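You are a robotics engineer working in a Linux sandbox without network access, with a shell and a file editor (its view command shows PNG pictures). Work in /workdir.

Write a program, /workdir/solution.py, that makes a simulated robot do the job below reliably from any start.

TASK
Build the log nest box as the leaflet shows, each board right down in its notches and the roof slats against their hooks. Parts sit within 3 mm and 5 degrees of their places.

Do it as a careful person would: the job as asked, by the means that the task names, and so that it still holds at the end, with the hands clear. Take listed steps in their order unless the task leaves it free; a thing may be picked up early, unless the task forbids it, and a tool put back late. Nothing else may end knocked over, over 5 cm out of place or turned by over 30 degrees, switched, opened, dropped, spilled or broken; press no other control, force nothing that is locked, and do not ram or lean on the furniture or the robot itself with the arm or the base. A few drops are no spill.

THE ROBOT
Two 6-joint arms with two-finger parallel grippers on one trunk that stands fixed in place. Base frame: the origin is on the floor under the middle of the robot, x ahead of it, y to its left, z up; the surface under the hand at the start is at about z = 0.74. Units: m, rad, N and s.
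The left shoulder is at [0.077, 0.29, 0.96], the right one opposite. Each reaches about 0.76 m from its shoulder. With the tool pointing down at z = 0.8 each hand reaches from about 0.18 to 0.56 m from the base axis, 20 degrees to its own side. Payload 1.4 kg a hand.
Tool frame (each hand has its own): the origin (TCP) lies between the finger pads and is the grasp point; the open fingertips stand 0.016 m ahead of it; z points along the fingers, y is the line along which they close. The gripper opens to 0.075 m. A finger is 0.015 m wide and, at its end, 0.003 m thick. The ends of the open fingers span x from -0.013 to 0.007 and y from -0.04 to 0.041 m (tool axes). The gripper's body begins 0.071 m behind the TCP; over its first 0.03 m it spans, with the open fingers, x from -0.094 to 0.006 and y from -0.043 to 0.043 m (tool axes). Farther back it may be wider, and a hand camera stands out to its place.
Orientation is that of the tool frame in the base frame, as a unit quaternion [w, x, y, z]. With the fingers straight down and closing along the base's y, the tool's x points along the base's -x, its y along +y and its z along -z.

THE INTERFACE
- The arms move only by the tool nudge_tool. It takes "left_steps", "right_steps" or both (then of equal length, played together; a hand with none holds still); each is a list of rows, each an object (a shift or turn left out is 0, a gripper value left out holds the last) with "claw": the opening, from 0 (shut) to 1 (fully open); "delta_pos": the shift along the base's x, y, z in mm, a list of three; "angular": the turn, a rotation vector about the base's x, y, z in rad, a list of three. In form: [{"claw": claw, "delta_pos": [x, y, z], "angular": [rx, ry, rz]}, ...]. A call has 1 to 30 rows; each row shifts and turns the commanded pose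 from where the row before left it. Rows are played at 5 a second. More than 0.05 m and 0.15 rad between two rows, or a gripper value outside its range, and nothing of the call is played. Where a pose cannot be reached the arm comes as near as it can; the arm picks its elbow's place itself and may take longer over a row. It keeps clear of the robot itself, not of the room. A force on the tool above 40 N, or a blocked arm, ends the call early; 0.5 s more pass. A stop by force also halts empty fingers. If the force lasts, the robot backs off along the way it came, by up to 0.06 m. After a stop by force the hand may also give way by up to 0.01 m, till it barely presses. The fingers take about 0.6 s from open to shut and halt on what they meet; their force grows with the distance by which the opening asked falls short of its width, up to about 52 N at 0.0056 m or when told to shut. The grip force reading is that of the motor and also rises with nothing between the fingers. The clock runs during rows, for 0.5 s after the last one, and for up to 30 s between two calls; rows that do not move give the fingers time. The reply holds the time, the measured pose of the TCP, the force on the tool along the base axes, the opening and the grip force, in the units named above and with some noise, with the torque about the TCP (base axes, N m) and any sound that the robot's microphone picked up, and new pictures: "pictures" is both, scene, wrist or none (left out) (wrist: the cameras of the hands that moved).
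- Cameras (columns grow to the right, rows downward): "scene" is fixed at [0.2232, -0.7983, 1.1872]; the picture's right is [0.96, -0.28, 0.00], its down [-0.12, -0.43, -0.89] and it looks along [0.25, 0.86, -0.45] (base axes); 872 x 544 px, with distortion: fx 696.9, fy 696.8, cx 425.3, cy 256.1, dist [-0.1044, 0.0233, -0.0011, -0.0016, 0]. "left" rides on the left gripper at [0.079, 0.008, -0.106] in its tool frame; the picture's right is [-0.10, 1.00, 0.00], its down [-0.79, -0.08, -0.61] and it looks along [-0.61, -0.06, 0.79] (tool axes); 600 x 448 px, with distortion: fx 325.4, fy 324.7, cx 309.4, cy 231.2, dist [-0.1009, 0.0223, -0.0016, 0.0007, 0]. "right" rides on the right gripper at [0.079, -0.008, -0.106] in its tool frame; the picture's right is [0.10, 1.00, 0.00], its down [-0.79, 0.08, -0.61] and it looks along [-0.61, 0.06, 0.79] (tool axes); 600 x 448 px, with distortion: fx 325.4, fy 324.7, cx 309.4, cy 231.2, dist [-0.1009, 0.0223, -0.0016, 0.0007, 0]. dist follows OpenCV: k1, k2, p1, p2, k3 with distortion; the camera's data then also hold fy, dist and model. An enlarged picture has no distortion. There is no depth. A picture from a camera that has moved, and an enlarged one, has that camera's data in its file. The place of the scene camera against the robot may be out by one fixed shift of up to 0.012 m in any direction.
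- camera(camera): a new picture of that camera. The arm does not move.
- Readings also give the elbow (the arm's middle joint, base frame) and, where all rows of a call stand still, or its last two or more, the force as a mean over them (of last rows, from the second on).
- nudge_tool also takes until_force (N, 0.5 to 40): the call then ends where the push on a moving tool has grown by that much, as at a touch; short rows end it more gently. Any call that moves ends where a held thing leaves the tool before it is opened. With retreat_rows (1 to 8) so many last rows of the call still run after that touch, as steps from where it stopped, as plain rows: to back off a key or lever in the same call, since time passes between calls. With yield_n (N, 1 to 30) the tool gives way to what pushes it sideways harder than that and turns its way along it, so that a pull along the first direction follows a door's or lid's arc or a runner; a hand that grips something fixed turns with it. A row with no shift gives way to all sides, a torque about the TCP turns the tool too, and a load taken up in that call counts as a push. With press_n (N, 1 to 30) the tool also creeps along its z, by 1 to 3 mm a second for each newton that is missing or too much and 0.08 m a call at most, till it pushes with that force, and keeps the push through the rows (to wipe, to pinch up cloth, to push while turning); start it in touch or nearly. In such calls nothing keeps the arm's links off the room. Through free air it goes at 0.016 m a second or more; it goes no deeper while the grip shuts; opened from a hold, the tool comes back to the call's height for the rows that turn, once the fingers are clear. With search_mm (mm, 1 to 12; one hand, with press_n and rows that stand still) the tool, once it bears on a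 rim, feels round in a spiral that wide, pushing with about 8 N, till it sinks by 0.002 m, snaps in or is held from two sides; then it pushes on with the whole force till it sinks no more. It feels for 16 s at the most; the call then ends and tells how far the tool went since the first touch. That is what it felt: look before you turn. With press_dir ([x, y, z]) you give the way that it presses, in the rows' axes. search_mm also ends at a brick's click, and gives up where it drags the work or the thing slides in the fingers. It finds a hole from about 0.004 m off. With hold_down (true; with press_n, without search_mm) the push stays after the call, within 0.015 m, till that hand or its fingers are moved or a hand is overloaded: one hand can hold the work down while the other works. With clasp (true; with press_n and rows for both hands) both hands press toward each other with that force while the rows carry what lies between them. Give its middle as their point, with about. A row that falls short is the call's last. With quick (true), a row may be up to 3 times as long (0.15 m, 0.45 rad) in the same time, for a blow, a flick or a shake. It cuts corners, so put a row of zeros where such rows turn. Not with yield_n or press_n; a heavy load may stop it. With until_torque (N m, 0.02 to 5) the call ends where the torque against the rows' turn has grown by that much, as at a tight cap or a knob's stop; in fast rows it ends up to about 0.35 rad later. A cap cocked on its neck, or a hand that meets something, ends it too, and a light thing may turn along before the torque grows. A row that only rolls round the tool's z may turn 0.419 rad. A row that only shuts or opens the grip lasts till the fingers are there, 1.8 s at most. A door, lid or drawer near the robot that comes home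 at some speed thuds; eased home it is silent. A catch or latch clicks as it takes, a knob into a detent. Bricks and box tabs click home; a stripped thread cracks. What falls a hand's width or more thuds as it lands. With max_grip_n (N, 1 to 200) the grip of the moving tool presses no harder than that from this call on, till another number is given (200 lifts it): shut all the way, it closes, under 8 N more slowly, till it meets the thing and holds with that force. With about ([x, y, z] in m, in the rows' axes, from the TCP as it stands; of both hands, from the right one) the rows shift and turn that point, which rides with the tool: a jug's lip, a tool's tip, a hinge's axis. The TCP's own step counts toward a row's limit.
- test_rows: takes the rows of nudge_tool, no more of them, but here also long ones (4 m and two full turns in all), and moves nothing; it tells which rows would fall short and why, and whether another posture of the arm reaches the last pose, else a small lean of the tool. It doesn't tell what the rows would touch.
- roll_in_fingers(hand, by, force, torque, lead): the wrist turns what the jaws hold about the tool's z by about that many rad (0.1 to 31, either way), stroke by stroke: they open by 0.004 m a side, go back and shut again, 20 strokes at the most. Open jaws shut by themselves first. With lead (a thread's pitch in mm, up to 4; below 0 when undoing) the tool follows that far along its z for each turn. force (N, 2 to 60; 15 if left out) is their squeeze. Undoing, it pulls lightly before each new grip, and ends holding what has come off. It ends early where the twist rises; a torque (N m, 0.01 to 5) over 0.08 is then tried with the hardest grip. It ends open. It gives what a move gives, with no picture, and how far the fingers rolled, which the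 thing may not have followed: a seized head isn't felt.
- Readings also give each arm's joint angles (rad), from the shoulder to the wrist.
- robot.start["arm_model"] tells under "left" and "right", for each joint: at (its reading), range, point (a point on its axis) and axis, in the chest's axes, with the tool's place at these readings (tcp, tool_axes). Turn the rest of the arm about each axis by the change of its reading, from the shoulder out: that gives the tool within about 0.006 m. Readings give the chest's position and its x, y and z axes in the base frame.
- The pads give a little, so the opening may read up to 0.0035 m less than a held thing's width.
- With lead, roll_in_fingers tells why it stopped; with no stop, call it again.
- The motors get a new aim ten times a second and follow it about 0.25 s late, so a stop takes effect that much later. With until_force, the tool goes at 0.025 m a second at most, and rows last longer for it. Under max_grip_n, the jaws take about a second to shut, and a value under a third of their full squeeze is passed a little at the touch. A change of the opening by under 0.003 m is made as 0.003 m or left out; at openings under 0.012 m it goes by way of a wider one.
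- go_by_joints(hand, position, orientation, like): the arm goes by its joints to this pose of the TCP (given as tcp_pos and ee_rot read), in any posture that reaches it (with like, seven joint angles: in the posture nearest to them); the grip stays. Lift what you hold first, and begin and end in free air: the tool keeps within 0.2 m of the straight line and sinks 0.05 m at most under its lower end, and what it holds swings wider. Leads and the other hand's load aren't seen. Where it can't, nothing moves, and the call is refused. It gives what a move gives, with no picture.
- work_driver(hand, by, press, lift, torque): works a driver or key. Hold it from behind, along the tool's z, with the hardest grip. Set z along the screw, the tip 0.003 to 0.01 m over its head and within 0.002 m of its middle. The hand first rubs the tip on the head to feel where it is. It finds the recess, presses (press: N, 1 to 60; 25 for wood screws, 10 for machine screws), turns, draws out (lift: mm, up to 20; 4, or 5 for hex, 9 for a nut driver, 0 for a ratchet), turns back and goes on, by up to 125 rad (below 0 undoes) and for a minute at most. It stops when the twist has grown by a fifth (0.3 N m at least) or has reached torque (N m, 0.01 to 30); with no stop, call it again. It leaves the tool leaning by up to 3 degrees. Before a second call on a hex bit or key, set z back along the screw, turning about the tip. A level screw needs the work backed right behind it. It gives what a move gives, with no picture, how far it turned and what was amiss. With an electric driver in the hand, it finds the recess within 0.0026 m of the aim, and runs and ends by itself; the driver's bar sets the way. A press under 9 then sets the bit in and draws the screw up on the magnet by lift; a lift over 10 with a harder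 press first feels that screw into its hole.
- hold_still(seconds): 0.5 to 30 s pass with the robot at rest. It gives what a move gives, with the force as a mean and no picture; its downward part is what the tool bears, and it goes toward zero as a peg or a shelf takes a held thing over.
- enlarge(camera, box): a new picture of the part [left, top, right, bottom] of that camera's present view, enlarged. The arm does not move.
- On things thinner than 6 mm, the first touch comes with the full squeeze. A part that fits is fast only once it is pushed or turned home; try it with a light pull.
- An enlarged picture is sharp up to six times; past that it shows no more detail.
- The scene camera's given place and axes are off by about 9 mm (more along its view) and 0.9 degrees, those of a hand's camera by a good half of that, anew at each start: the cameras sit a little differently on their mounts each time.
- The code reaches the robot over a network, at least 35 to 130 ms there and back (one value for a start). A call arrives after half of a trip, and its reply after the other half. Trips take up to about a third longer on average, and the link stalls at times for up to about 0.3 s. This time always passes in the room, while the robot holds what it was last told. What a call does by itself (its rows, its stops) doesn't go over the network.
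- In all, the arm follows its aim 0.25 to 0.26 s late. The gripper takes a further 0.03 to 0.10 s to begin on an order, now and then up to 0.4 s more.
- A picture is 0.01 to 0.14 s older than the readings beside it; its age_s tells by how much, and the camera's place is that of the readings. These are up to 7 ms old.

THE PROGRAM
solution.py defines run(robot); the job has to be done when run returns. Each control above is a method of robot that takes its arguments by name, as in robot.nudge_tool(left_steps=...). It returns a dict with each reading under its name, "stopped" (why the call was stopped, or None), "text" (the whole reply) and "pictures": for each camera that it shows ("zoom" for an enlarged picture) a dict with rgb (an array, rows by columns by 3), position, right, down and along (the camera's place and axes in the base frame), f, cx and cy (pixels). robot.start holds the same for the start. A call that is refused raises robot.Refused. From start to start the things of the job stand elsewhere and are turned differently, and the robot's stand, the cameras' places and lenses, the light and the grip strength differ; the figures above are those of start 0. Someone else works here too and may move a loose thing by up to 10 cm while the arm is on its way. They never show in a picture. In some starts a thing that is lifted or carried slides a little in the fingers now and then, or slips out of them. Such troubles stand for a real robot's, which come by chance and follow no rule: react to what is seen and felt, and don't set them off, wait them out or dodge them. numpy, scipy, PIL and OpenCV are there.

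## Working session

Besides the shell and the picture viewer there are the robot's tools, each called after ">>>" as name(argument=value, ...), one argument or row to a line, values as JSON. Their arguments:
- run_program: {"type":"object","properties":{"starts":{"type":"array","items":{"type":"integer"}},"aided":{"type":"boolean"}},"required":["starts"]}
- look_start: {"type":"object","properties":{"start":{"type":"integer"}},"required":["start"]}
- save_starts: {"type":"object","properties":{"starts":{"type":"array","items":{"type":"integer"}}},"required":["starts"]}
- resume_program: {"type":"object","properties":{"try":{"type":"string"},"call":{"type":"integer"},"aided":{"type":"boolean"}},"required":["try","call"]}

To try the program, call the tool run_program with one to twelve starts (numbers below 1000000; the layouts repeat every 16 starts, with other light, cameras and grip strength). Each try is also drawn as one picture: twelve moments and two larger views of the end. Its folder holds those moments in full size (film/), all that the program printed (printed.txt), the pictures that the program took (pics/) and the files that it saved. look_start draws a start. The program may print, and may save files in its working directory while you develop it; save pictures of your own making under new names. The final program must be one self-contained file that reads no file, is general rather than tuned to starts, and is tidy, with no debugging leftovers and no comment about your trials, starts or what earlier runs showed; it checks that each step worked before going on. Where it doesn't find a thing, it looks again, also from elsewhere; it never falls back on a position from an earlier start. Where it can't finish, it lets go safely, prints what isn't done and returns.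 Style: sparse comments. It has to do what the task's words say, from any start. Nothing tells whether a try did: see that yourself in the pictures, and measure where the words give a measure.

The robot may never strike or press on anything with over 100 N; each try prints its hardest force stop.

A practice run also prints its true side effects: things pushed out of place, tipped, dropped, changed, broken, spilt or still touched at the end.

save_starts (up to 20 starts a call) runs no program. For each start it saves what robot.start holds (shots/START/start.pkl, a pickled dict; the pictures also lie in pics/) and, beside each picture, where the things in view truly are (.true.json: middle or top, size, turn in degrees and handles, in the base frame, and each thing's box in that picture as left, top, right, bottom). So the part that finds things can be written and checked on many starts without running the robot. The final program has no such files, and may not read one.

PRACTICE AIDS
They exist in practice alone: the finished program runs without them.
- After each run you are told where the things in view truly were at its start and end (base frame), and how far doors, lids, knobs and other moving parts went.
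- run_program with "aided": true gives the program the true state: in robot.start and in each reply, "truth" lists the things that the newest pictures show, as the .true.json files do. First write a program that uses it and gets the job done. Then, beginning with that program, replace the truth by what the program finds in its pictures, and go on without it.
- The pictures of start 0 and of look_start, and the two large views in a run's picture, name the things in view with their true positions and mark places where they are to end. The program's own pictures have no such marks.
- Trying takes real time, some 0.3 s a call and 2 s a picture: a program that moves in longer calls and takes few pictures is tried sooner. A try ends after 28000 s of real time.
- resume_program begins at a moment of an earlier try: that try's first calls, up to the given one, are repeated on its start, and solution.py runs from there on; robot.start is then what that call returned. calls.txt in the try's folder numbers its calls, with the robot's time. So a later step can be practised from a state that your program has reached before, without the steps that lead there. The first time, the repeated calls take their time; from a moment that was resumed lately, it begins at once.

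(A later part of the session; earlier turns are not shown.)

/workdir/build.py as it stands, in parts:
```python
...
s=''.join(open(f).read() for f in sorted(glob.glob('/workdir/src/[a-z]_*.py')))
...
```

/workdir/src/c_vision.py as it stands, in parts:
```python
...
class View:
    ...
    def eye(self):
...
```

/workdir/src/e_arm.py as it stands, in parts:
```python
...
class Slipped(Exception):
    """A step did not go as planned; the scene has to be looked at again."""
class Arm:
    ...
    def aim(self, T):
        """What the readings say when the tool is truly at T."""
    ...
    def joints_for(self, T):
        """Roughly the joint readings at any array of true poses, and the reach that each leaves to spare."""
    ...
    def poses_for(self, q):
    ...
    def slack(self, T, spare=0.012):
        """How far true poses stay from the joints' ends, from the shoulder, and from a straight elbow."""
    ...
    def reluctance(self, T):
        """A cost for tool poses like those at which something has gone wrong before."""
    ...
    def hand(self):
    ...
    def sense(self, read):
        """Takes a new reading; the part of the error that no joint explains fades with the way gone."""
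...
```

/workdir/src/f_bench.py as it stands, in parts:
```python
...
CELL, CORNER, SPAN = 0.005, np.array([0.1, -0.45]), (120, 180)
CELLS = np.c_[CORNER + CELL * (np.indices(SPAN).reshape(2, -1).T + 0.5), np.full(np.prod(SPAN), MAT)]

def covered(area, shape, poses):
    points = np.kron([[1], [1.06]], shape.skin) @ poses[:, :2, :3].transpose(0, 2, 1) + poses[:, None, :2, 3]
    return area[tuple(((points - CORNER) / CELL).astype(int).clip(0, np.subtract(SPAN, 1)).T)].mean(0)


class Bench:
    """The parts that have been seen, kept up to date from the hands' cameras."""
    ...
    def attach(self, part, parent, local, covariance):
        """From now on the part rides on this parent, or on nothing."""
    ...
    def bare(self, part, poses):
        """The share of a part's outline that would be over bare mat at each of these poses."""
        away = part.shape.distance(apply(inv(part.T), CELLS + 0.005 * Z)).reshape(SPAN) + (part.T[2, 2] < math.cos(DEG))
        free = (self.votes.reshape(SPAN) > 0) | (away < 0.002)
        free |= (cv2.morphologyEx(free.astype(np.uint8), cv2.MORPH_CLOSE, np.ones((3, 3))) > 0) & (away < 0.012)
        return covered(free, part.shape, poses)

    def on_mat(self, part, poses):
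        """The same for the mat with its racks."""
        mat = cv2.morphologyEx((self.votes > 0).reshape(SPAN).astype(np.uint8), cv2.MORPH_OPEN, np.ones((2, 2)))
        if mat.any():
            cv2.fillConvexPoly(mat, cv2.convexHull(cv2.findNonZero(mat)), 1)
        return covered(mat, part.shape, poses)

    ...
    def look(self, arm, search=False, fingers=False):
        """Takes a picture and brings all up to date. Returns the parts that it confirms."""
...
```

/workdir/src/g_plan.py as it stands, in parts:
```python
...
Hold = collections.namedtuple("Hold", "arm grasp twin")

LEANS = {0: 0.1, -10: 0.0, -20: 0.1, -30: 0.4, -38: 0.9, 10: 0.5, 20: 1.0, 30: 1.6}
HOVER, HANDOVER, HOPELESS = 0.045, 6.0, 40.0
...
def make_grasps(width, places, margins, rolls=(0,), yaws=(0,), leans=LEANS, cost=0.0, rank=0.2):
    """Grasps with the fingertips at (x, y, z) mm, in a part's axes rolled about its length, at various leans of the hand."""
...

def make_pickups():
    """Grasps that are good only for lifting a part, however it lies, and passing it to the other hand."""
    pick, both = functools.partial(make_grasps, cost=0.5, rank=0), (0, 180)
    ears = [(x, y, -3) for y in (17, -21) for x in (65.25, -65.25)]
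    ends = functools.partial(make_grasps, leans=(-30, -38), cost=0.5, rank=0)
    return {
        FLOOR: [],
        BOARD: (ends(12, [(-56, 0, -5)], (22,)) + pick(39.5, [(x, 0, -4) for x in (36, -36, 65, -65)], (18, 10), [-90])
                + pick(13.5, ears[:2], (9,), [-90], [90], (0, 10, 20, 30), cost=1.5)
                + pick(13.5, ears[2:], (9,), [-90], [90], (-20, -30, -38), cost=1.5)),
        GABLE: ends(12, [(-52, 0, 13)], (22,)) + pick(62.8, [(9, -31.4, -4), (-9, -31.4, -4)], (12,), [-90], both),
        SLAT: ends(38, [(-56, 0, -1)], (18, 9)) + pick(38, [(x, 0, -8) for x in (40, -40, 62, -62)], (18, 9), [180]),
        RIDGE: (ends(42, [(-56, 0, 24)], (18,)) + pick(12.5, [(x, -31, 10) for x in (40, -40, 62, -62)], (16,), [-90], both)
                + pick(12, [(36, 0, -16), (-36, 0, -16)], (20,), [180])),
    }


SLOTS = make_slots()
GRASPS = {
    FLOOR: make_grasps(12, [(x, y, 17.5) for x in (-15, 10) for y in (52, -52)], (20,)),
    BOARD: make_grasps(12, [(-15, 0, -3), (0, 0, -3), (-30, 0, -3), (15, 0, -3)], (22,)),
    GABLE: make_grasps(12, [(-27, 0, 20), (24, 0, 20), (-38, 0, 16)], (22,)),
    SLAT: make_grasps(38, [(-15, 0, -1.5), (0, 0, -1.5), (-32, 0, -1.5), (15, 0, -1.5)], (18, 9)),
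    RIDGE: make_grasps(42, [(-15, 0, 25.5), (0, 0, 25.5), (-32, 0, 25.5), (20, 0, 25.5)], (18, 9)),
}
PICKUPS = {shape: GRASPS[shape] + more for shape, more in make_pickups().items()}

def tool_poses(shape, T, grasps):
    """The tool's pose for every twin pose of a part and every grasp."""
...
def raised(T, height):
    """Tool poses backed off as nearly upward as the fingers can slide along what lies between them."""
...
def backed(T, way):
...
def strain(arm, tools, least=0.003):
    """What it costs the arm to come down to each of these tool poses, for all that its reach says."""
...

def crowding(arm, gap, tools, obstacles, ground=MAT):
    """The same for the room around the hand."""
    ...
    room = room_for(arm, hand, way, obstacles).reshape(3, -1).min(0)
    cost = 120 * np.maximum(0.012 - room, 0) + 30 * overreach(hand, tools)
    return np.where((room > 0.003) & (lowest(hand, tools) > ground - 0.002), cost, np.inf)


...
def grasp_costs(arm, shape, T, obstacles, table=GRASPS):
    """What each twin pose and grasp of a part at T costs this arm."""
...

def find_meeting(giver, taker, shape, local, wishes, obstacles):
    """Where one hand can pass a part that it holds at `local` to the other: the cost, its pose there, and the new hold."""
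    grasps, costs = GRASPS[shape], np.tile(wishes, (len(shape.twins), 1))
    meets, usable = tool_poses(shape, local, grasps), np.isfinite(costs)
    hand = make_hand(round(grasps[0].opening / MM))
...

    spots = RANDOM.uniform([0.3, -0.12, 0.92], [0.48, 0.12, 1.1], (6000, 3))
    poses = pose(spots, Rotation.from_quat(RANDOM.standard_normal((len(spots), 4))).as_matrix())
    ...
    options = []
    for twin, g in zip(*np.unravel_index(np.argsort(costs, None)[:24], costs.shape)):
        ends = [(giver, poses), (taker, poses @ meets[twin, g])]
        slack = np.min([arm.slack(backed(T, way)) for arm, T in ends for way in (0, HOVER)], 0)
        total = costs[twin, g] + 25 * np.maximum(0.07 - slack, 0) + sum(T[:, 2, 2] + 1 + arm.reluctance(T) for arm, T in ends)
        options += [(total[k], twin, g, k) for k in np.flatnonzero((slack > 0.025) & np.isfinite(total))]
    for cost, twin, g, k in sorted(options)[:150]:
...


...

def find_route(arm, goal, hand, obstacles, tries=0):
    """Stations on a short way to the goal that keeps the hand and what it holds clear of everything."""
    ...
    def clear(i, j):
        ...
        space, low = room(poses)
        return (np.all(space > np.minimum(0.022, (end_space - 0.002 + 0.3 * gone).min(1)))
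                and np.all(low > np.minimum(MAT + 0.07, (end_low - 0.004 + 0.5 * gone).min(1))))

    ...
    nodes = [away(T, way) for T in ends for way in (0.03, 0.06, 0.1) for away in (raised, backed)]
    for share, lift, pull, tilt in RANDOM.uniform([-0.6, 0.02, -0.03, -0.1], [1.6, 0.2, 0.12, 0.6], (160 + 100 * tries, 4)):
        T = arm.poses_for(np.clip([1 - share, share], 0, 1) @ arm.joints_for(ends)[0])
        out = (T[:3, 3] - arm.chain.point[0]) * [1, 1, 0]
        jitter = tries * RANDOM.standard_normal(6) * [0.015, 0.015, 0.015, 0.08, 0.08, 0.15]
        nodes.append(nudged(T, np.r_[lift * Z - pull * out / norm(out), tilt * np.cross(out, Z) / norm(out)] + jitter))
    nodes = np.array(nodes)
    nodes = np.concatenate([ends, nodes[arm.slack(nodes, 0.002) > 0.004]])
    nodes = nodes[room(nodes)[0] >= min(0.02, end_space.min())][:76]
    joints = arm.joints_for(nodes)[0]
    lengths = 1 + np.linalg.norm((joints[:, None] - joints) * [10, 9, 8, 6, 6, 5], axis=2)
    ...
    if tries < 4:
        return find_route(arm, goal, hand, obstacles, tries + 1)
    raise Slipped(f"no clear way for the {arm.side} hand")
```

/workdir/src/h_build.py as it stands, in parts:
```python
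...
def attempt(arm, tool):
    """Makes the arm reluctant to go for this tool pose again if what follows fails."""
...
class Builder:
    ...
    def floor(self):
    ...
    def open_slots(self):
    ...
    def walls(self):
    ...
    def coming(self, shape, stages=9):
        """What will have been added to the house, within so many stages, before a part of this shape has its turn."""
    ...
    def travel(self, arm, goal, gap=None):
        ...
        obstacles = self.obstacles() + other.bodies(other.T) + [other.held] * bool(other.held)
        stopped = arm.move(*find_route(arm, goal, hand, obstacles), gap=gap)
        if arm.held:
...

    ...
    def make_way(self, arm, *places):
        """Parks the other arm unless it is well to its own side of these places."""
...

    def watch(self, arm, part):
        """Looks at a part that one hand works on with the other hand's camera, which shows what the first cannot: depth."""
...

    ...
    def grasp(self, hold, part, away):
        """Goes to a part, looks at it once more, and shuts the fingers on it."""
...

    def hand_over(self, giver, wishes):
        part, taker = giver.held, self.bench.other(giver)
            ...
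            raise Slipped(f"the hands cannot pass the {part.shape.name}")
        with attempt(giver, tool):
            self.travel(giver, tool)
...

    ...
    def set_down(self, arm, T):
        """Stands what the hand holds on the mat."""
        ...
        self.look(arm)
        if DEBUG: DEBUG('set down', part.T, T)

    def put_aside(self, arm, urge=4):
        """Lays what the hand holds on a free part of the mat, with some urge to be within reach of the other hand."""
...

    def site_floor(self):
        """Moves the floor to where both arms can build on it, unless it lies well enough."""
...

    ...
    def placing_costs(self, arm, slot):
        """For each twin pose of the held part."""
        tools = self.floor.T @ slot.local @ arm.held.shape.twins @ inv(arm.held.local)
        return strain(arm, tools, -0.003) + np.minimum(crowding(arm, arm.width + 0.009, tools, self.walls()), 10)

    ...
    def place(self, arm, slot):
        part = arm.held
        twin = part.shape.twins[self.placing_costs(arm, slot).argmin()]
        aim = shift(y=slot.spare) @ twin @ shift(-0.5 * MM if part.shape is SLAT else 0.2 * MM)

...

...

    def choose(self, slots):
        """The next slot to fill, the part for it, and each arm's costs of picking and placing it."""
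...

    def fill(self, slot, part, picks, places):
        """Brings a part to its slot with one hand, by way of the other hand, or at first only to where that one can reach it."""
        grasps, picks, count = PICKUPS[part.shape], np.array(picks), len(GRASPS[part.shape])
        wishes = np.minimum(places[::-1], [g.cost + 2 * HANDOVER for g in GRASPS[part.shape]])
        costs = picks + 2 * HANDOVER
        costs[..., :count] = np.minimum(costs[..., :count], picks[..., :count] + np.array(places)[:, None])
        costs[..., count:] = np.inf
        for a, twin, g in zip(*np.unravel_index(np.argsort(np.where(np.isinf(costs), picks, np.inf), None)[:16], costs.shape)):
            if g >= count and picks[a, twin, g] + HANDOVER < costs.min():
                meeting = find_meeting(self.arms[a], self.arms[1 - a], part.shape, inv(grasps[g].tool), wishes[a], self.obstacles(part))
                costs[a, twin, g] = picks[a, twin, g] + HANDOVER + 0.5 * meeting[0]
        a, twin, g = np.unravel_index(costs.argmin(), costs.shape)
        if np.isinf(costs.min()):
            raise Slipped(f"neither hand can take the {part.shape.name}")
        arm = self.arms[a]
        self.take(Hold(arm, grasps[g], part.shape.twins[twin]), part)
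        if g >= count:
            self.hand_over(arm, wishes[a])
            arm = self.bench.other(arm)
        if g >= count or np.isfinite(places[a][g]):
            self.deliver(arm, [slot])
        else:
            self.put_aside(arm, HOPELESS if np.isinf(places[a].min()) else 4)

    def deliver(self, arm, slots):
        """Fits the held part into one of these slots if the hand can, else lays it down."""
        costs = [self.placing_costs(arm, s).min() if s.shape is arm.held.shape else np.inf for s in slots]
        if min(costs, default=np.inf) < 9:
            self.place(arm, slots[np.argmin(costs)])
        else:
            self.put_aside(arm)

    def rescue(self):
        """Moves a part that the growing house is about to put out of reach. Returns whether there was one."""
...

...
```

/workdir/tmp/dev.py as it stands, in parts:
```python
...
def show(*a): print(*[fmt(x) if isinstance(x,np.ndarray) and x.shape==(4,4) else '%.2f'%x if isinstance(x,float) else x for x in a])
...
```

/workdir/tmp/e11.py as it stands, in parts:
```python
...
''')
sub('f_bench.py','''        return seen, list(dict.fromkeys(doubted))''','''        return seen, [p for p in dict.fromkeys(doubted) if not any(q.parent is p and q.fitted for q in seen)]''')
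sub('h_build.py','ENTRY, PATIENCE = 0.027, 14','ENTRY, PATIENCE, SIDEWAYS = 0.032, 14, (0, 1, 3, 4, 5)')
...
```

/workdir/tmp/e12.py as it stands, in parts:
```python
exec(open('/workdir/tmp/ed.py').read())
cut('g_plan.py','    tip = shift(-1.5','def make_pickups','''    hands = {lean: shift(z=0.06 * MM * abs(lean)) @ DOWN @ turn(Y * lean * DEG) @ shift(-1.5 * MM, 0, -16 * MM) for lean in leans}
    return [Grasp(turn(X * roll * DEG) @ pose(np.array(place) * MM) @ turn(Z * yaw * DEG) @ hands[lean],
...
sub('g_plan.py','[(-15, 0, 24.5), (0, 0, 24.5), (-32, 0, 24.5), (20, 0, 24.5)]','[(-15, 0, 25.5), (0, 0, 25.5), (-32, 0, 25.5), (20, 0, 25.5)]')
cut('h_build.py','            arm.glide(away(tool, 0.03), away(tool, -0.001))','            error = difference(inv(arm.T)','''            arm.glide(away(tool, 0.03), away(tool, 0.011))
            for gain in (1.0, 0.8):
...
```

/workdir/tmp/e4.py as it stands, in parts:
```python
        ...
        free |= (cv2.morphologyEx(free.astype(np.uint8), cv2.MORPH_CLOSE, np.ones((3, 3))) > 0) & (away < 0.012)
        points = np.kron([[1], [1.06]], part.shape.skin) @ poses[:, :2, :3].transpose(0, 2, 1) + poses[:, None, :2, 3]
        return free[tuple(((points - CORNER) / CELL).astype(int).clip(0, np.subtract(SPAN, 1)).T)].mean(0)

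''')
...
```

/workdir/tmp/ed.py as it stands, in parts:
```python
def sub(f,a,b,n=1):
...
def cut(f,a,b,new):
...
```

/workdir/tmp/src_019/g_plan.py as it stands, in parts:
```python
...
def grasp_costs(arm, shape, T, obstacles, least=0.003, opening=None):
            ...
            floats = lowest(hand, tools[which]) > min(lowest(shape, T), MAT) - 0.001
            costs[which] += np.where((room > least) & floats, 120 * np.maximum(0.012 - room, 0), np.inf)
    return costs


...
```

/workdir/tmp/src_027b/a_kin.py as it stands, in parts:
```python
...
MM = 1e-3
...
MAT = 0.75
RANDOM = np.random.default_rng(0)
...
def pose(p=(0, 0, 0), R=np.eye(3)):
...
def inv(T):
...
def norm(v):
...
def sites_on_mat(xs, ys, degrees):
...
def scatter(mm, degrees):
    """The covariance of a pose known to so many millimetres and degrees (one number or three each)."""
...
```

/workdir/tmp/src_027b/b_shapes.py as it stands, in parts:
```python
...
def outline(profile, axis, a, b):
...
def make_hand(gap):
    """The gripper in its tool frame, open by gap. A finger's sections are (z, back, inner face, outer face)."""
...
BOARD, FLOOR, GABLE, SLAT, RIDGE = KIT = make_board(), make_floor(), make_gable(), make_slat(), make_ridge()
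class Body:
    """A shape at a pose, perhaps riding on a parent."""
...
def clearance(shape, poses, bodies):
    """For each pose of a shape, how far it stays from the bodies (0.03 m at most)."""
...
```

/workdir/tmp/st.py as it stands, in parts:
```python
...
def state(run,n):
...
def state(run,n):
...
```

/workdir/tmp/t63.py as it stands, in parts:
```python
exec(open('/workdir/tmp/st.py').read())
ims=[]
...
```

View /workdir/tmp/a.png

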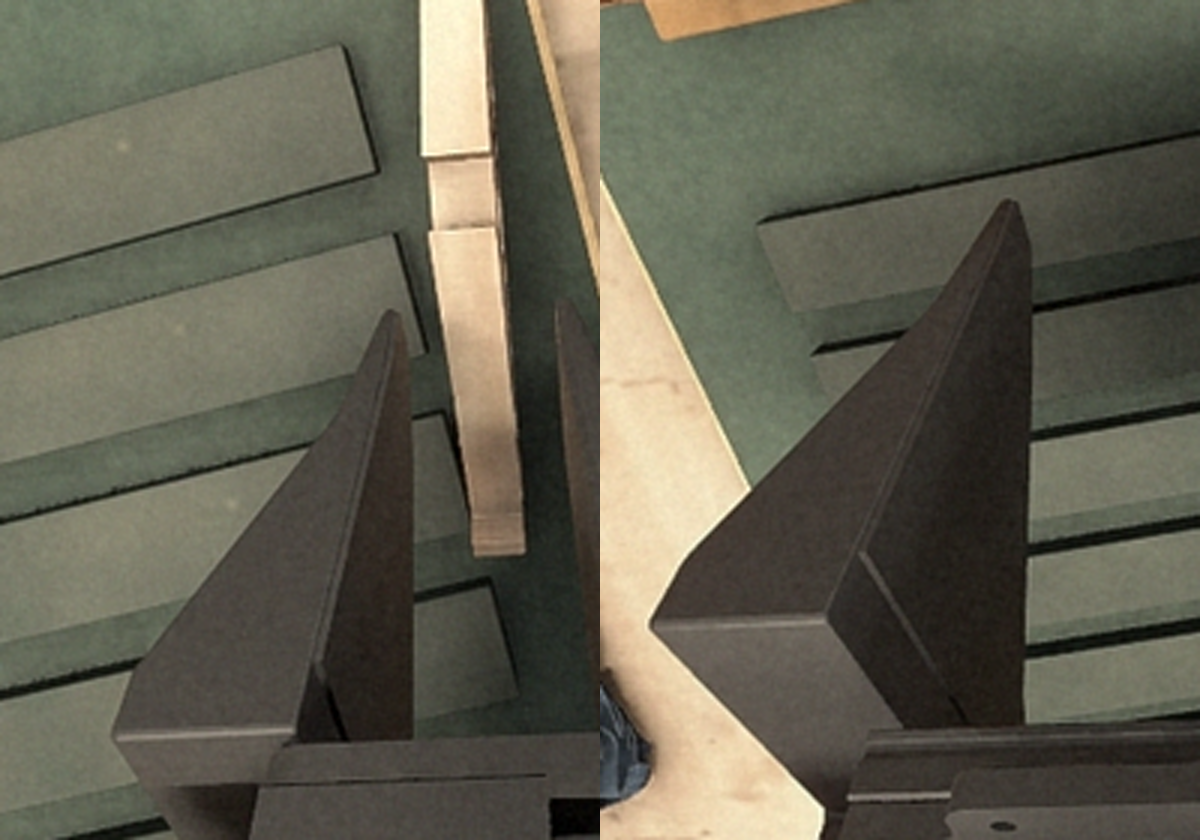

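```bash
cd /workdir && cat > tmp/e13.py <<'EOF'
exec(open('/workdir/tmp/ed.py').read())
cut('f_bench.py','    def on_mat(self','    def watch(self','''    def inland(self, poses):
        """How far poses are inside the mat's outline."""
        mat = cv2.morphologyEx((self.votes > 0).reshape(SPAN).astype(np.uint8), cv2.MORPH_OPEN, np.ones((2, 2)))
        sides = ConvexHull(CELLS[mat.ravel() >= mat.max(), :2]).equations
        return -(poses[:, :2, 3] @ sides[:, :2].T + sides[:, 2]).max(1)

    def peril(self, poses):
        """A cost for holding a part where it would fall off the table or onto the house."""
        gaps = [np.linalg.norm(poses[:, :2, 3] - p.T[:2, 3], axis=1) for p in self.parts if p.shape is FLOOR]
        return 80 * np.maximum(0.07 - self.inland(poses), 0) + sum(25 * np.maximum(0.19 - gap, 0) for gap in gaps)

''')
sub('f_bench.py','''def covered(area, shape, poses):
    points = np.kron([[1], [1.06]], shape.skin) @ poses[:, :2, :3].transpose(0, 2, 1) + poses[:, None, :2, 3]
    return area[tuple(((points - CORNER) / CELL).astype(int).clip(0, np.subtract(SPAN, 1)).T)].mean(0)


''','')
sub('f_bench.py','''        return covered(free, part.shape, poses)
''','''        points = np.kron([[1], [1.06]], part.shape.skin) @ poses[:, :2, :3].transpose(0, 2, 1) + poses[:, None, :2, 3]
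        return free[tuple(((points - CORNER) / CELL).astype(int).clip(0, np.subtract(SPAN, 1)).T)].mean(0)
''')
sub('g_plan.py','-38: 0.9, 10: 0.5, 20: 1.0, 30: 1.6}','-38: 0.9, -46: 2.0, 10: 0.5, 20: 1.0, 30: 1.6, 38: 2.6}')
cut('g_plan.py','def make_pickups','SLOTS = make_slots','''def make_pickups():
    """Grasps that are good only for lifting a part that has fallen over and passing it to the other hand."""
    pick, both = functools.partial(make_grasps, cost=0.5, rank=0), (0, 180)
    ears = [(x, y, -3) for y in (17, -21) for x in (65.25, -65.25)]
    return {
        BOARD: (pick(39.5, [(x, 0, -4) for x in (36, -36, 65, -65)], (18, 10), [-90])
                + pick(13.5, ears[:2], (9,), [-90], [90], (0, 10, 20, 30), cost=1.5)
                + pick(13.5, ears[2:], (9,), [-90], [90], (-20, -30, -38), cost=1.5)),
        GABLE: pick(62.8, [(9, -31.4, -4), (-9, -31.4, -4)], (12,), [-90], both),
        SLAT: pick(38, [(x, 0, -8) for x in (40, -40, 62, -62)], (18, 9), [180]),
        RIDGE: (pick(12.5, [(x, -31, 10) for x in (40, -40, 62, -62)], (16,), [-90], both)
                + pick(12, [(36, 0, -16), (-36, 0, -16)], (20,), [180])),
    }


''')
sub('g_plan.py','PICKUPS = {shape: GRASPS[shape] + more for','''ENDS = {shape: make_grasps(width, [place], margins, leans=(-30, -38, -46), cost=0.5) for shape, width, place, margins in (
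    (BOARD, 12, (-56, 0, -5), (22,)), (GABLE, 12, (-52, 0, 12), (22,)),
    (SLAT, 38, (-56, 0, -2), (18, 9)), (RIDGE, 42, (-56, 0, 23), (18,)))}
PICKUPS = {shape: GRASPS[shape] + ENDS[shape] + more for''')
sub('g_plan.py','''def crowding(arm, gap, tools, obstacles, ground=MAT):''','''def crowding(arm, gap, tools, obstacles, ground=MAT, least=0.003):''')
sub('g_plan.py','np.where((room > 0.003) &','np.where((room > least) &')
cut('g_plan.py','def find_meeting','    meets, usable','''def find_meeting(giver, taker, shape, local, wishes, obstacles, peril):
    """Where one hand can pass a part that it holds at `local` to the other: the cost, its pose there, and the new hold."""
    grasps, costs = GRASPS[shape] + ENDS[shape], np.tile(wishes, (len(shape.twins), 1))
''')
cut('g_plan.py','    spots = RANDOM.uniform([0.3, -0.12','    for twin, g in zip(*np.unravel','''    spots = RANDOM.uniform([0.3, -0.22, 0.88], [0.5, 0.22, 1.08], (16000, 3))
    poses = pose(spots, Rotation.from_quat(RANDOM.standard_normal((len(spots), 4))).as_matrix())
    poses = poses[giver.slack(poses) > 0.025]
    options, risks = [], peril(poses @ local) + 5 * (poses[:, 2, 3] - 0.9)
''')
sub('g_plan.py','''        total = costs[twin, g] + 25 * np.maximum(0.07 - slack, 0) + sum(T[:, 2, 2] + 1 + arm.reluctance(T) for arm, T in ends)
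''','''        total = costs[twin, g] + risks + 25 * np.maximum(0.07 - slack, 0)
        total += sum(T[:, 2, 2] + 1 + arm.reluctance(T) for arm, T in ends)
''')
sub('g_plan.py','def find_route(arm, goal, hand, obstacles, tries=0):','def find_route(arm, goal, hand, obstacles, inland, tries=0):')
sub('g_plan.py','find_route(arm, goal, hand, obstacles, tries + 1)','find_route(arm, goal, hand, obstacles, inland, tries + 1)')
sub('g_plan.py','np.minimum(0.022, (end_space','np.minimum(0.022 - 0.003 * tries, (end_space')
sub('g_plan.py','np.minimum(MAT + 0.07, (end_low','np.minimum(MAT + 0.07 - 0.008 * tries, (end_low')
cut('g_plan.py','    for share, lift, pull, tilt in','        out = (T[:3, 3]','''    for share, straight, lift, pull, tilt in RANDOM.uniform([-0.6, 0, 0, -0.03, -0.1], [1.6, 1, 0.2, 0.1, 0.6], (240 + 100 * tries, 5)):
        shares = np.clip([1 - share, share], 0, 1)
        T = arm.poses_for(shares @ arm.joints_for(ends)[0])
        T[:3, 3] += straight * (shares @ ends[:, :3, 3] - T[:3, 3])
''')
sub('g_plan.py','''    nodes = np.array(nodes)
''','''    nodes = np.array(nodes)
    if arm.held:
        nodes = nodes[inland(nodes @ arm.held.local) > min(0.06, *inland(ends @ arm.held.local)) - 0.01 - 0.03 * tries]
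''')
sub('h_build.py','find_route(arm, goal, hand, obstacles), gap','find_route(arm, goal, hand, obstacles, self.bench.inland), gap')
cut('h_build.py','    def hand_over(self','        with attempt(giver, tool):','''    def meeting(self, giver, part, local, places):
        """Plans to pass a part into a hold that places it, at the costs given, or else into one that can pass it back."""
        wishes = np.r_[places, [g.cost + 1.5 * HANDOVER for g in ENDS[part.shape]]]
        return find_meeting(giver, self.bench.other(giver), part.shape, local, wishes, self.obstacles(part), self.bench.peril)

    def hand_over(self, giver, tool, hold):
        part = giver.held
        self.make_way(giver, tool)
''')
cut('h_build.py','    def put_aside(self','    def site_floor','''    def put_aside(self, arm):
        """Lays what the hand holds on a free part of the mat, if it can within reach of both hands."""
        part, other, obstacles = arm.held, self.bench.other(arm), self.obstacles() + self.coming(arm.held.shape)
        sites = sites_on_mat(np.arange(0.3, 0.53, 0.025), np.arange(-0.35, 0.36, 0.025), np.arange(0, 360, 20))
        poses = (sites[:, None, None] @ np.array(part.shape.rests)[:, None] @ part.shape.twins).reshape(-1, 4, 4)
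        tools = poses @ inv(part.local)
        costs = strain(arm, tools, 0.008) + 4 * (tools[:, 2, 2] + 1) + 5 * np.abs(poses[:, 1, 3]) + 2 * self.bench.peril(poses)
        poses, tools, costs = (a[np.isfinite(costs)] for a in (poses, tools, costs))
        costs += 6 * (1 - self.bench.bare(part, poses))
        some = np.flatnonzero(clearance(part.shape, poses, obstacles) > 0.015)
        if not len(some):
            raise Slipped(f"there is no room to lay the {part.shape.name} down")
        some = some[np.argsort(costs[some])]
        some = np.r_[some[:300], RANDOM.permutation(some[300:])[:300]]
        costs[some] += np.minimum(crowding(arm, arm.width + 0.02, tools[some], obstacles, MAT - 0.006), HOPELESS)
        some = some[np.argsort(costs[some])[:30]]
        costs[some] += [min(grasp_costs(other, part.shape, T, obstacles).min(), 4) for T in poses[some]]
        self.set_down(arm, poses[some[costs[some].argmin()]])

''')
sub('h_build.py','np.minimum(crowding(arm, arm.width + 0.009, tools, self.walls()), 10)','np.minimum(crowding(arm, arm.width + 0.009, tools, self.walls(), least=0), 15)')
cut('h_build.py','    def fill(self','    def rescue(self','''    def fill(self, slot, part, picks, places):
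        """Takes a part so that it can go straight to its slot, or else to the other hand."""
        grasps, picks, count = PICKUPS[part.shape], np.array(picks), len(GRASPS[part.shape])
        costs = picks + 4 * HANDOVER
        costs[..., :count] = picks[..., :count] + np.minimum(places, 3 * HANDOVER)[:, None]
        for a, twin, g in zip(*np.unravel_index(np.argsort(picks[..., count:], None)[:12], picks[..., count:].shape)):
            if picks[a, twin, count + g] + HANDOVER + 1 < costs.min():
                meeting = self.meeting(self.arms[a], part, inv(grasps[count + g].tool), places[1 - a])
                costs[a, twin, count + g] = picks[a, twin, count + g] + HANDOVER + min(0.5 * meeting[0], 4 * HANDOVER)
        a, twin, g = np.unravel_index(costs.argmin(), costs.shape)
        self.take(Hold(self.arms[a], grasps[g], part.shape.twins[twin]), part)
        self.deliver(self.arms[a], [slot])

    def deliver(self, arm, slots):
        """Fits the held part into one of these slots if this hold will do; else passes it on, or lays it down."""
        part, other = arm.held, self.bench.other(arm)
        slots = [s for s in slots if s.shape is part.shape]
        if slots:
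            costs = [self.placing_costs(arm, s).min() for s in slots]
            places = {a: np.min([grasp_costs(a, part.shape, self.floor.T @ s.local, self.walls()) for s in slots], (0, 1))
                      for a in self.arms if min(costs) > HANDOVER}
            if min(costs) < np.min(list(places.values()), initial=HOPELESS) + HANDOVER + 1:
                return self.place(arm, slots[np.argmin(costs)])
            self.look(arm)
            _, tool, hold = self.meeting(arm, part, part.local, places[other])
            if hold:
                return self.hand_over(arm, tool, hold)
        self.put_aside(arm)

''')
EOF
python tmp/e13.py; cat > tmp/t65.py <<'EOF'
exec(open('/workdir/tmp/st.py').read())
class Stop(Exception): pass
for run,n in [a.split(':') for a in sys.argv[1:]]:
    J=state(run,n); t=time.time()
    for a in J.arms: a.setbacks=[]
    def take(hold,part):
        show('take',hold.arm.side,part.shape.name,part.T,'grasp',hold.grasp.tool)
        arm=hold.arm; arm.sense(arm.aim(raised(part.T@hold.twin@hold.grasp.tool,HOVER))); J.bench.attach(part,arm,inv(hold.grasp.tool),scatter(1,1)); arm.held=part; arm.gap=arm.width=hold.grasp.width
    def hand_over(giver,tool,hold):
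        part=giver.held; show('meet',tool,'part',tool@part.local,J.bench.peril((tool@part.local)[None]),'grasp',hold.grasp.tool)
        print(' route',len(find_route(giver,tool,giver.hand.shape,J.obstacles(),J.bench.inland)))
        giver.sense(giver.aim(tool)); giver.held=None; take(hold,part); J.deliver(hold.arm,[slot])
    J.take=take; J.hand_over=hand_over; J.look=lambda a:None; J.place=lambda a,s:print('place',a.side,J.placing_costs(a,s)); J.set_down=lambda a,T:show('set down',T)
    ch=J.choose(J.open_slots()); slot=ch[0]; show(run,n,J.floor.T); J.fill(*ch); print(time.time()-t)
    t=time.time(); J.put_aside([a for a in J.arms if a.held][0]); print(time.time()-t)
EOF
for r in 38 47 41 43; do ls runs/027_start$r | grep state | sed 's/state_//;s/.txt//' | sort -n | tr '\n' ' '; echo; done; OMP_NUM_THREADS=1 python tmp/t65.py 027_start46:214 027_start47:210
```

```text
20 41 54 73 90 111 121 134 155 158 178 196 215 234 237 257 279 291 310 328 341 362 382 395 416 
20 39 56 74 91 109 131 150 168 191 210 224 245 290 304 338 359 390 411 459 500 541 549 562 565 572 575 583 
20 31 49 74 98 117 138 162 181 200 220 241 260 282 301 332 352 370 388 
20 39 59 81 101 120 139 175 204 224 242 261 278 309 330 361 367 370 389 437 440 
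027_start46 214 (494.6 46.6 749.5 | 90.5 tilt 0.2)
take right gable (377.8 -299.3 749.8 | -179.5 tilt 0.1) grasp (-28.3 0.0 36.6 | 180.0 tilt 10.0)
set down (375.0 -75.0 750.0 | 0.0 tilt 0.0)
0.7872154712677002
set down (375.0 -75.0 750.0 | 0.0 tilt 0.0)
0.5383129119873047
027_start47 210 (474.8 19.2 749.5 | 101.7 tilt 0.3)
take right gable (648.1 -284.1 749.8 | 15.8 tilt 0.3) grasp (-58.7 0.0 28.4 | 180.0 tilt 30.0)
meet (414.3 96.7 1007.6 | -55.0 tilt 65.5) part (418.4 161.5 1013.7 | 99.9 tilt 41.5) [0.92] grasp (-37.5 0.0 35.0 | 180.0 tilt 46.0)
 route 2
take left gable (418.7 161.4 1013.6 | 99.8 tilt 41.5) grasp (-37.5 0.0 35.0 | 180.0 tilt 46.0)
place left [ inf 0.24]
0.6127166748046875
set down (400.0 125.0 750.0 | 20.0 tilt 0.0)
0.9606833457946777
```

```bash
cd /workdir && cat > tmp/e14.py <<'EOF'
exec(open('/workdir/tmp/ed.py').read())
cut('g_plan.py','ENDS = {shape','PICKUPS = {','''ENDS = {BOARD: make_ends(12, 56, -5, (22,)), GABLE: make_ends(12, 52, 12, (22,)),
        SLAT: make_ends(38, 56, -2, (18, 9)), RIDGE: make_ends(42, 56, 23, (18,))}
''')
sub('g_plan.py','def make_pickups():','''def make_ends(width, x, z, margins):
    """Grasps at a part's end, which leave room for the other hand."""
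    return [grasp for side, leans in ((-x, (-20, -30, -38, -46)), (x, (0, 10, 20, 30)))
            for grasp in make_grasps(width, [(side, 0, z)], margins, leans=leans, cost=0.5)]


def make_pickups():''')
cut('h_build.py','        costs = picks + 4 * HANDOVER','        a, twin, g = np.unravel_index(costs.argmin(), costs.shape)\n        self.take','''        onward = np.full(picks.shape[::2], 5 * HANDOVER)
        onward[:, :count] = np.minimum(places, 4 * HANDOVER)
        for a, g in zip(*np.unravel_index(np.argsort(picks.min(1), None)[:60], onward.shape)):
            if picks[a, :, g].min() + HANDOVER + 1 < (picks.min(1) + onward).min():
                meeting = self.meeting(self.arms[a], part, inv(grasps[g].tool), places[1 - a])
                onward[a, g] = min(onward[a, g], HANDOVER + 0.5 * meeting[0])
        costs = picks + onward[:, None]
''')
sub('g_plan.py','''
    spots = RANDOM.uniform([0.3, -0.22''','''    if np.isinf(costs).all():
        return np.inf, None, None

    spots = RANDOM.uniform([0.3, -0.22''')
EOF
python tmp/e14.py; OMP_NUM_THREADS=1 python tmp/t65.py 027_start46:214 027_start47:210 027_start38:279 027_start38:328 027_start38:382 027_start41:301 027_start43:139
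```

```text
027_start46 214 (494.6 46.6 749.5 | 90.5 tilt 0.2)
take right gable (377.8 -299.3 749.8 | -179.5 tilt 0.1) grasp (-42.1 0.0 32.7 | 180.0 tilt 20.0)
meet (452.4 -198.2 984.1 | -56.3 tilt 55.7) part (462.6 -148.4 968.2 | 107.7 tilt 49.8) [0.] grasp (-62.5 0.0 27.0 | 180.0 tilt 46.0)
 route 1
take left gable (463.3 -150.0 968.0 | 107.4 tilt 49.8) grasp (-62.5 0.0 27.0 | 180.0 tilt 46.0)
meet (415.9 -85.1 910.7 | 80.3 tilt 71.8) part (452.8 -142.3 912.3 | -65.3 tilt 30.8) [0.] grasp (-56.1 0.0 28.7 | 180.0 tilt 20.0)
 route 1
take right gable (451.7 -143.2 912.3 | -65.3 tilt 30.8) grasp (-56.1 0.0 28.7 | 180.0 tilt 20.0)
meet (491.6 -219.8 925.6 | -87.8 tilt 69.2) part (531.6 -171.7 932.6 | 72.5 tilt 58.7) [0.] grasp (-62.5 0.0 27.0 | 180.0 tilt 46.0)
 route 1
take left gable (531.4 -170.8 932.6 | 72.6 tilt 58.7) grasp (-62.5 0.0 27.0 | 180.0 tilt 46.0)
meet (342.8 -49.3 903.4 | 93.8 tilt 47.5) part (373.7 -103.4 876.3 | -68.2 tilt 18.8) [0.12] grasp (-56.1 0.0 28.7 | 180.0 tilt 20.0)
 route 1
take right gable (374.7 -102.7 876.3 | -68.2 tilt 18.7) grasp (-56.1 0.0 28.7 | 180.0 tilt 20.0)
meet (413.3 -213.3 944.6 | -72.3 tilt 43.3) part (423.3 -153.1 928.7 | 95.7 tilt 34.4) [0.] grasp (-62.5 0.0 27.0 | 180.0 tilt 46.0)
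 route 1
take left gable (422.8 -152.0 928.7 | 95.9 tilt 34.4) grasp (-62.5 0.0 27.0 | 180.0 tilt 46.0)
meet (373.6 -57.1 1007.1 | 79.9 tilt 53.0) part (394.5 -118.3 986.1 | -79.3 tilt 20.3) [0.] grasp (-58.7 0.0 28.4 | 180.0 tilt 30.0)
 route 1
take right gable (393.2 -119.3 986.1 | -79.6 tilt 20.4) grasp (-58.7 0.0 28.4 | 180.0 tilt 30.0)
meet (415.4 -218.3 911.8 | -62.7 tilt 46.4) part (417.7 -155.4 894.4 | 100.5 tilt 29.8) [0.] grasp (-37.5 0.0 35.0 | 180.0 tilt 46.0)
 route 1
take left gable (417.3 -154.4 894.4 | 100.7 tilt 29.8) grasp (-37.5 0.0 35.0 | 180.0 tilt 46.0)
place left [ inf 0.77]
2.848104238510132
set down (400.0 -75.0 750.0 | -0.0 tilt 0.0)
1.038545846939087
027_start47 210 (474.8 19.2 749.5 | 101.7 tilt 0.3)
take right gable (648.1 -284.1 749.8 | 15.8 tilt 0.3) grasp (-58.7 0.0 28.4 | 180.0 tilt 30.0)
meet (458.6 -214.1 924.7 | -63.2 tilt 39.3) part (456.8 -153.6 900.4 | 103.0 tilt 24.8) [0.41] grasp (-37.5 0.0 35.0 | 180.0 tilt 46.0)
 route 1
take left gable (456.9 -153.9 900.2 | 103.0 tilt 24.8) grasp (-37.5 0.0 35.0 | 180.0 tilt 46.0)
place left [ inf 0.24]
0.7816588878631592
set down (400.0 125.0 750.0 | 20.0 tilt 0.0)
0.8913476467132568
027_start38 279 (454.3 -0.8 749.6 | 82.4 tilt 0.2)
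take right gable (303.0 -347.8 749.8 | 172.8 tilt 0.0) grasp (61.3 0.0 26.9 | 180.0 tilt 30.0)
meet (395.4 -207.5 915.7 | 108.3 tilt 49.6) part (398.7 -141.1 908.1 | -85.1 tilt 24.9) [0.98] grasp (-37.5 0.0 35.0 | 180.0 tilt 46.0)
 route 2
take left gable (398.7 -141.5 907.2 | -85.1 tilt 24.8) grasp (-37.5 0.0 35.0 | 180.0 tilt 46.0)
place left [inf 0.7]
1.408531904220581
set down (500.0 -150.0 750.0 | -0.0 tilt 0.0)
1.1448509693145752
027_start38 328 (454.5 -0.1 749.6 | 82.3 tilt 0.2)
take right roof slat (322.9 -178.8 754.2 | -7.3 tilt 0.1) grasp (65.3 0.0 12.9 | 180.0 tilt 30.0)
meet (347.8 -217.0 969.9 | 112.3 tilt 42.3) part (346.0 -151.0 961.8 | -83.2 tilt 28.0) [0.11] grasp (-40.7 0.0 14.3 | 180.0 tilt 38.0)
 route 1
take left roof slat (346.0 -151.2 961.2 | -83.2 tilt 28.0) grasp (-40.7 0.0 14.3 | 180.0 tilt 38.0)
place left [inf 1.2]
5.456690788269043
set down (500.0 -175.0 754.0 | -20.0 tilt 0.0)
2.927173137664795
027_start38 382 (454.8 -1.2 749.6 | 82.7 tilt 0.2)
take right roof slat (312.8 -258.6 754.1 | 172.8 tilt 0.2) grasp (65.3 0.0 12.9 | 180.0 tilt 30.0)
meet (356.2 -177.6 920.0 | 143.3 tilt 69.8) part (338.6 -115.6 936.7 | -65.5 tilt 51.9) [0.67] grasp (-25.5 0.0 13.5 | 180.0 tilt 46.0)
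 route 2
take left roof slat (338.7 -115.7 936.2 | -65.6 tilt 51.8) grasp (-25.5 0.0 13.5 | 180.0 tilt 46.0)
place left [inf  0.]
4.816586494445801
set down (475.0 -200.0 754.0 | -20.0 tilt 0.0)
3.351101875305176
027_start41 301 (428.6 -25.5 749.6 | -83.1 tilt 0.1)
take right roof slat (499.5 -193.0 754.4 | -173.0 tilt 0.2) grasp (-62.7 0.0 14.4 | 180.0 tilt 30.0)
meet (488.2 98.6 988.4 | -17.9 tilt 71.2) part (454.9 151.1 1005.0 | 132.4 tilt 52.8) [0.29] grasp (-42.5 0.0 13.5 | 180.0 tilt 46.0)
 route 3
take left roof slat (457.3 149.3 1004.9 | 132.1 tilt 52.8) grasp (-42.5 0.0 13.5 | 180.0 tilt 46.0)
place left [ inf 1.29]
8.15615177154541
set down (300.0 125.0 754.0 | -100.0 tilt 0.0)
1.790050983428955
027_start43 139 (489.4 -89.6 749.5 | 59.4 tilt 0.2)
take left wall board (414.2 209.6 769.7 | 173.4 tilt 0.1) grasp (-60.1 0.0 11.7 | 180.0 tilt 20.0)
meet (456.2 114.6 1066.8 | -150.6 tilt 75.8) part (495.0 102.6 1021.0 | -0.4 tilt 89.0) [0.] grasp (-13.5 0.0 13.0 | 180.0 tilt 0.0)
 route 2
take right wall board (495.1 102.7 1021.1 | -0.4 tilt 89.0) grasp (-13.5 0.0 13.0 | 180.0 tilt 0.0)
place right [0.29  inf  inf  inf]
3.969372034072876
set down (400.0 75.0 769.8 | 160.0 tilt 0.0)
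1.1730332374572754
```

```bash
cd /workdir && cat > tmp/e15.py <<'EOF'
exec(open('/workdir/tmp/ed.py').read())
cut('g_plan.py','def find_meeting','    spots = RANDOM.uniform([0.3, -0.22','''def closeness(shape, local, gap):
    """What each twin pose and grasp costs a second hand for its nearness to one that holds the part at `local`."""
    meets = tool_poses(shape, local, GRASPS[shape] + ENDS[shape])
    hand = make_hand(round(GRASPS[shape][0].opening / MM))
    first = [Body(make_hand(round(gap / MM) + 12), backed(np.eye(4), way)) for way in (0, HOVER)]
    apart = np.min([clearance(hand, backed(meets.reshape(-1, 4, 4), way), first) for way in (0, HOVER)], 0)
    return np.where(apart > 0.016, 150 * (0.03 - apart), np.inf).reshape(meets.shape[:2])


@functools.lru_cache(None)
def passes(shape):
    return np.array([closeness(shape, inv(g.tool), g.width).min(0) + g.cost + HANDOVER for g in ENDS[shape]])


def hold_costs(shape, places):
    """Adds to each arm's costs of placing by each grasp those of holding the part at an end and passing it on."""
    costs = np.c_[places, np.full((2, len(ENDS[shape])), np.inf)]
    for _ in range(3):
        costs = np.c_[places, (passes(shape) + costs[::-1, None]).min(2)]
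    return costs


def find_meeting(giver, taker, shape, local, costs, obstacles, peril):
    """Where one hand can pass a part that it holds at `local` to the other: the cost, its pose there, and the new hold."""
    grasps = GRASPS[shape] + ENDS[shape]
    meets, hand = tool_poses(shape, local, grasps), make_hand(round(grasps[0].opening / MM))
''')
cut('h_build.py','    def meeting(self','    def hand_over','''    def meeting(self, giver, part, local, gap, places):
        """Plans to pass a part on, given each arm's costs of placing it."""
        taker, shape = self.bench.other(giver), part.shape
        costs = closeness(shape, local, gap) + hold_costs(shape, places)[self.arms.index(taker)]
        if np.isinf(costs).all():
            return np.inf, None, None
        return find_meeting(giver, taker, shape, local, costs, self.obstacles(part), self.bench.peril)

''')
sub('h_build.py','inv(grasps[g].tool), places[1 - a])','inv(grasps[g].tool), grasps[g].width, places)')
cut('h_build.py','            places = {a: np.min','            if hold:','''            places = [np.min([grasp_costs(a, part.shape, self.floor.T @ s.local, self.walls()) for s in slots], (0, 1))
                      for a in self.arms if min(costs) > HANDOVER]
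            if min(costs) < np.min(places, initial=HOPELESS) + HANDOVER + 1:
                return self.place(arm, slots[np.argmin(costs)])
            self.look(arm)
            _, tool, hold = self.meeting(arm, part, part.local, arm.gap, places)
''')
sub('h_build.py','''        part, other = arm.held, self.bench.other(arm)
        slots = [s''','''        part = arm.held
        slots = [s''')
EOF
python tmp/e15.py; OMP_NUM_THREADS=1 python tmp/t65.py 027_start46:214 027_start38:328 027_start41:301 | cut -c1-150; python build.py dev
```

```text
027_start46 214 (494.6 46.6 749.5 | 90.5 tilt 0.2)
take right gable (377.8 -299.3 749.8 | -179.5 tilt 0.1) grasp (-42.1 0.0 32.7 | 180.0 tilt 20.0)
meet (452.4 -198.2 984.1 | -56.3 tilt 55.7) part (462.6 -148.4 968.2 | 107.7 tilt 49.8) [0.] grasp (-62.5 0.0 27.0 | 180.0 tilt 46.0)
 route 1
take left gable (463.3 -150.0 968.0 | 107.4 tilt 49.8) grasp (-62.5 0.0 27.0 | 180.0 tilt 46.0)
meet (345.9 -71.6 882.8 | 75.5 tilt 55.2) part (379.6 -126.0 859.8 | -73.0 tilt 37.1) [0.] grasp (-58.7 0.0 28.4 | 180.0 tilt 30.0)
 route 1
take right gable (379.9 -125.8 859.8 | -72.9 tilt 37.2) grasp (-58.7 0.0 28.4 | 180.0 tilt 30.0)
meet (390.0 -127.9 918.7 | -83.1 tilt 40.2) part (385.6 -65.3 901.2 | 95.2 tilt 10.5) [0.84] grasp (-37.5 0.0 35.0 | 180.0 tilt 46.0)
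 route 1
take left gable (385.6 -65.3 901.2 | 95.2 tilt 10.5) grasp (-37.5 0.0 35.0 | 180.0 tilt 46.0)
place left [ inf 0.77]
2.676666021347046
set down (400.0 -75.0 750.0 | 0.0 tilt 0.0)
1.1482772827148438
027_start38 328 (454.5 -0.1 749.6 | 82.3 tilt 0.2)
take right roof slat (322.9 -178.8 754.2 | -7.3 tilt 0.1) grasp (65.3 0.0 12.9 | 180.0 tilt 30.0)
meet (318.3 -218.0 881.5 | 97.2 tilt 39.3) part (312.6 -151.7 879.2 | -84.5 tilt 9.6) [0.83] grasp (-40.7 0.0 14.3 | 180.0 tilt 38.0)
 route 1
take left roof slat (312.3 -151.9 878.7 | -84.5 tilt 9.4) grasp (-40.7 0.0 14.3 | 180.0 tilt 38.0)
place left [inf 1.2]
7.589502334594727
set down (500.0 -175.0 754.0 | -20.0 tilt 0.0)
2.540742874145508
027_start41 301 (428.6 -25.5 749.6 | -83.1 tilt 0.1)
take right roof slat (499.5 -193.0 754.4 | -173.0 tilt 0.2) grasp (-62.7 0.0 14.4 | 180.0 tilt 30.0)
meet (305.1 39.4 958.1 | -78.1 tilt 55.1) part (313.2 102.3 968.8 | 87.0 tilt 28.9) [0.44] grasp (-42.5 0.0 13.5 | 180.0 tilt 46.0)
 route 2
take left roof slat (315.3 101.1 968.8 | 86.7 tilt 29.0) grasp (-42.5 0.0 13.5 | 180.0 tilt 46.0)
place left [ inf 1.29]
7.42776894569397
set down (300.0 125.0 754.0 | -100.0 tilt 0.0)
1.5522360801696777
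2097 lines
```

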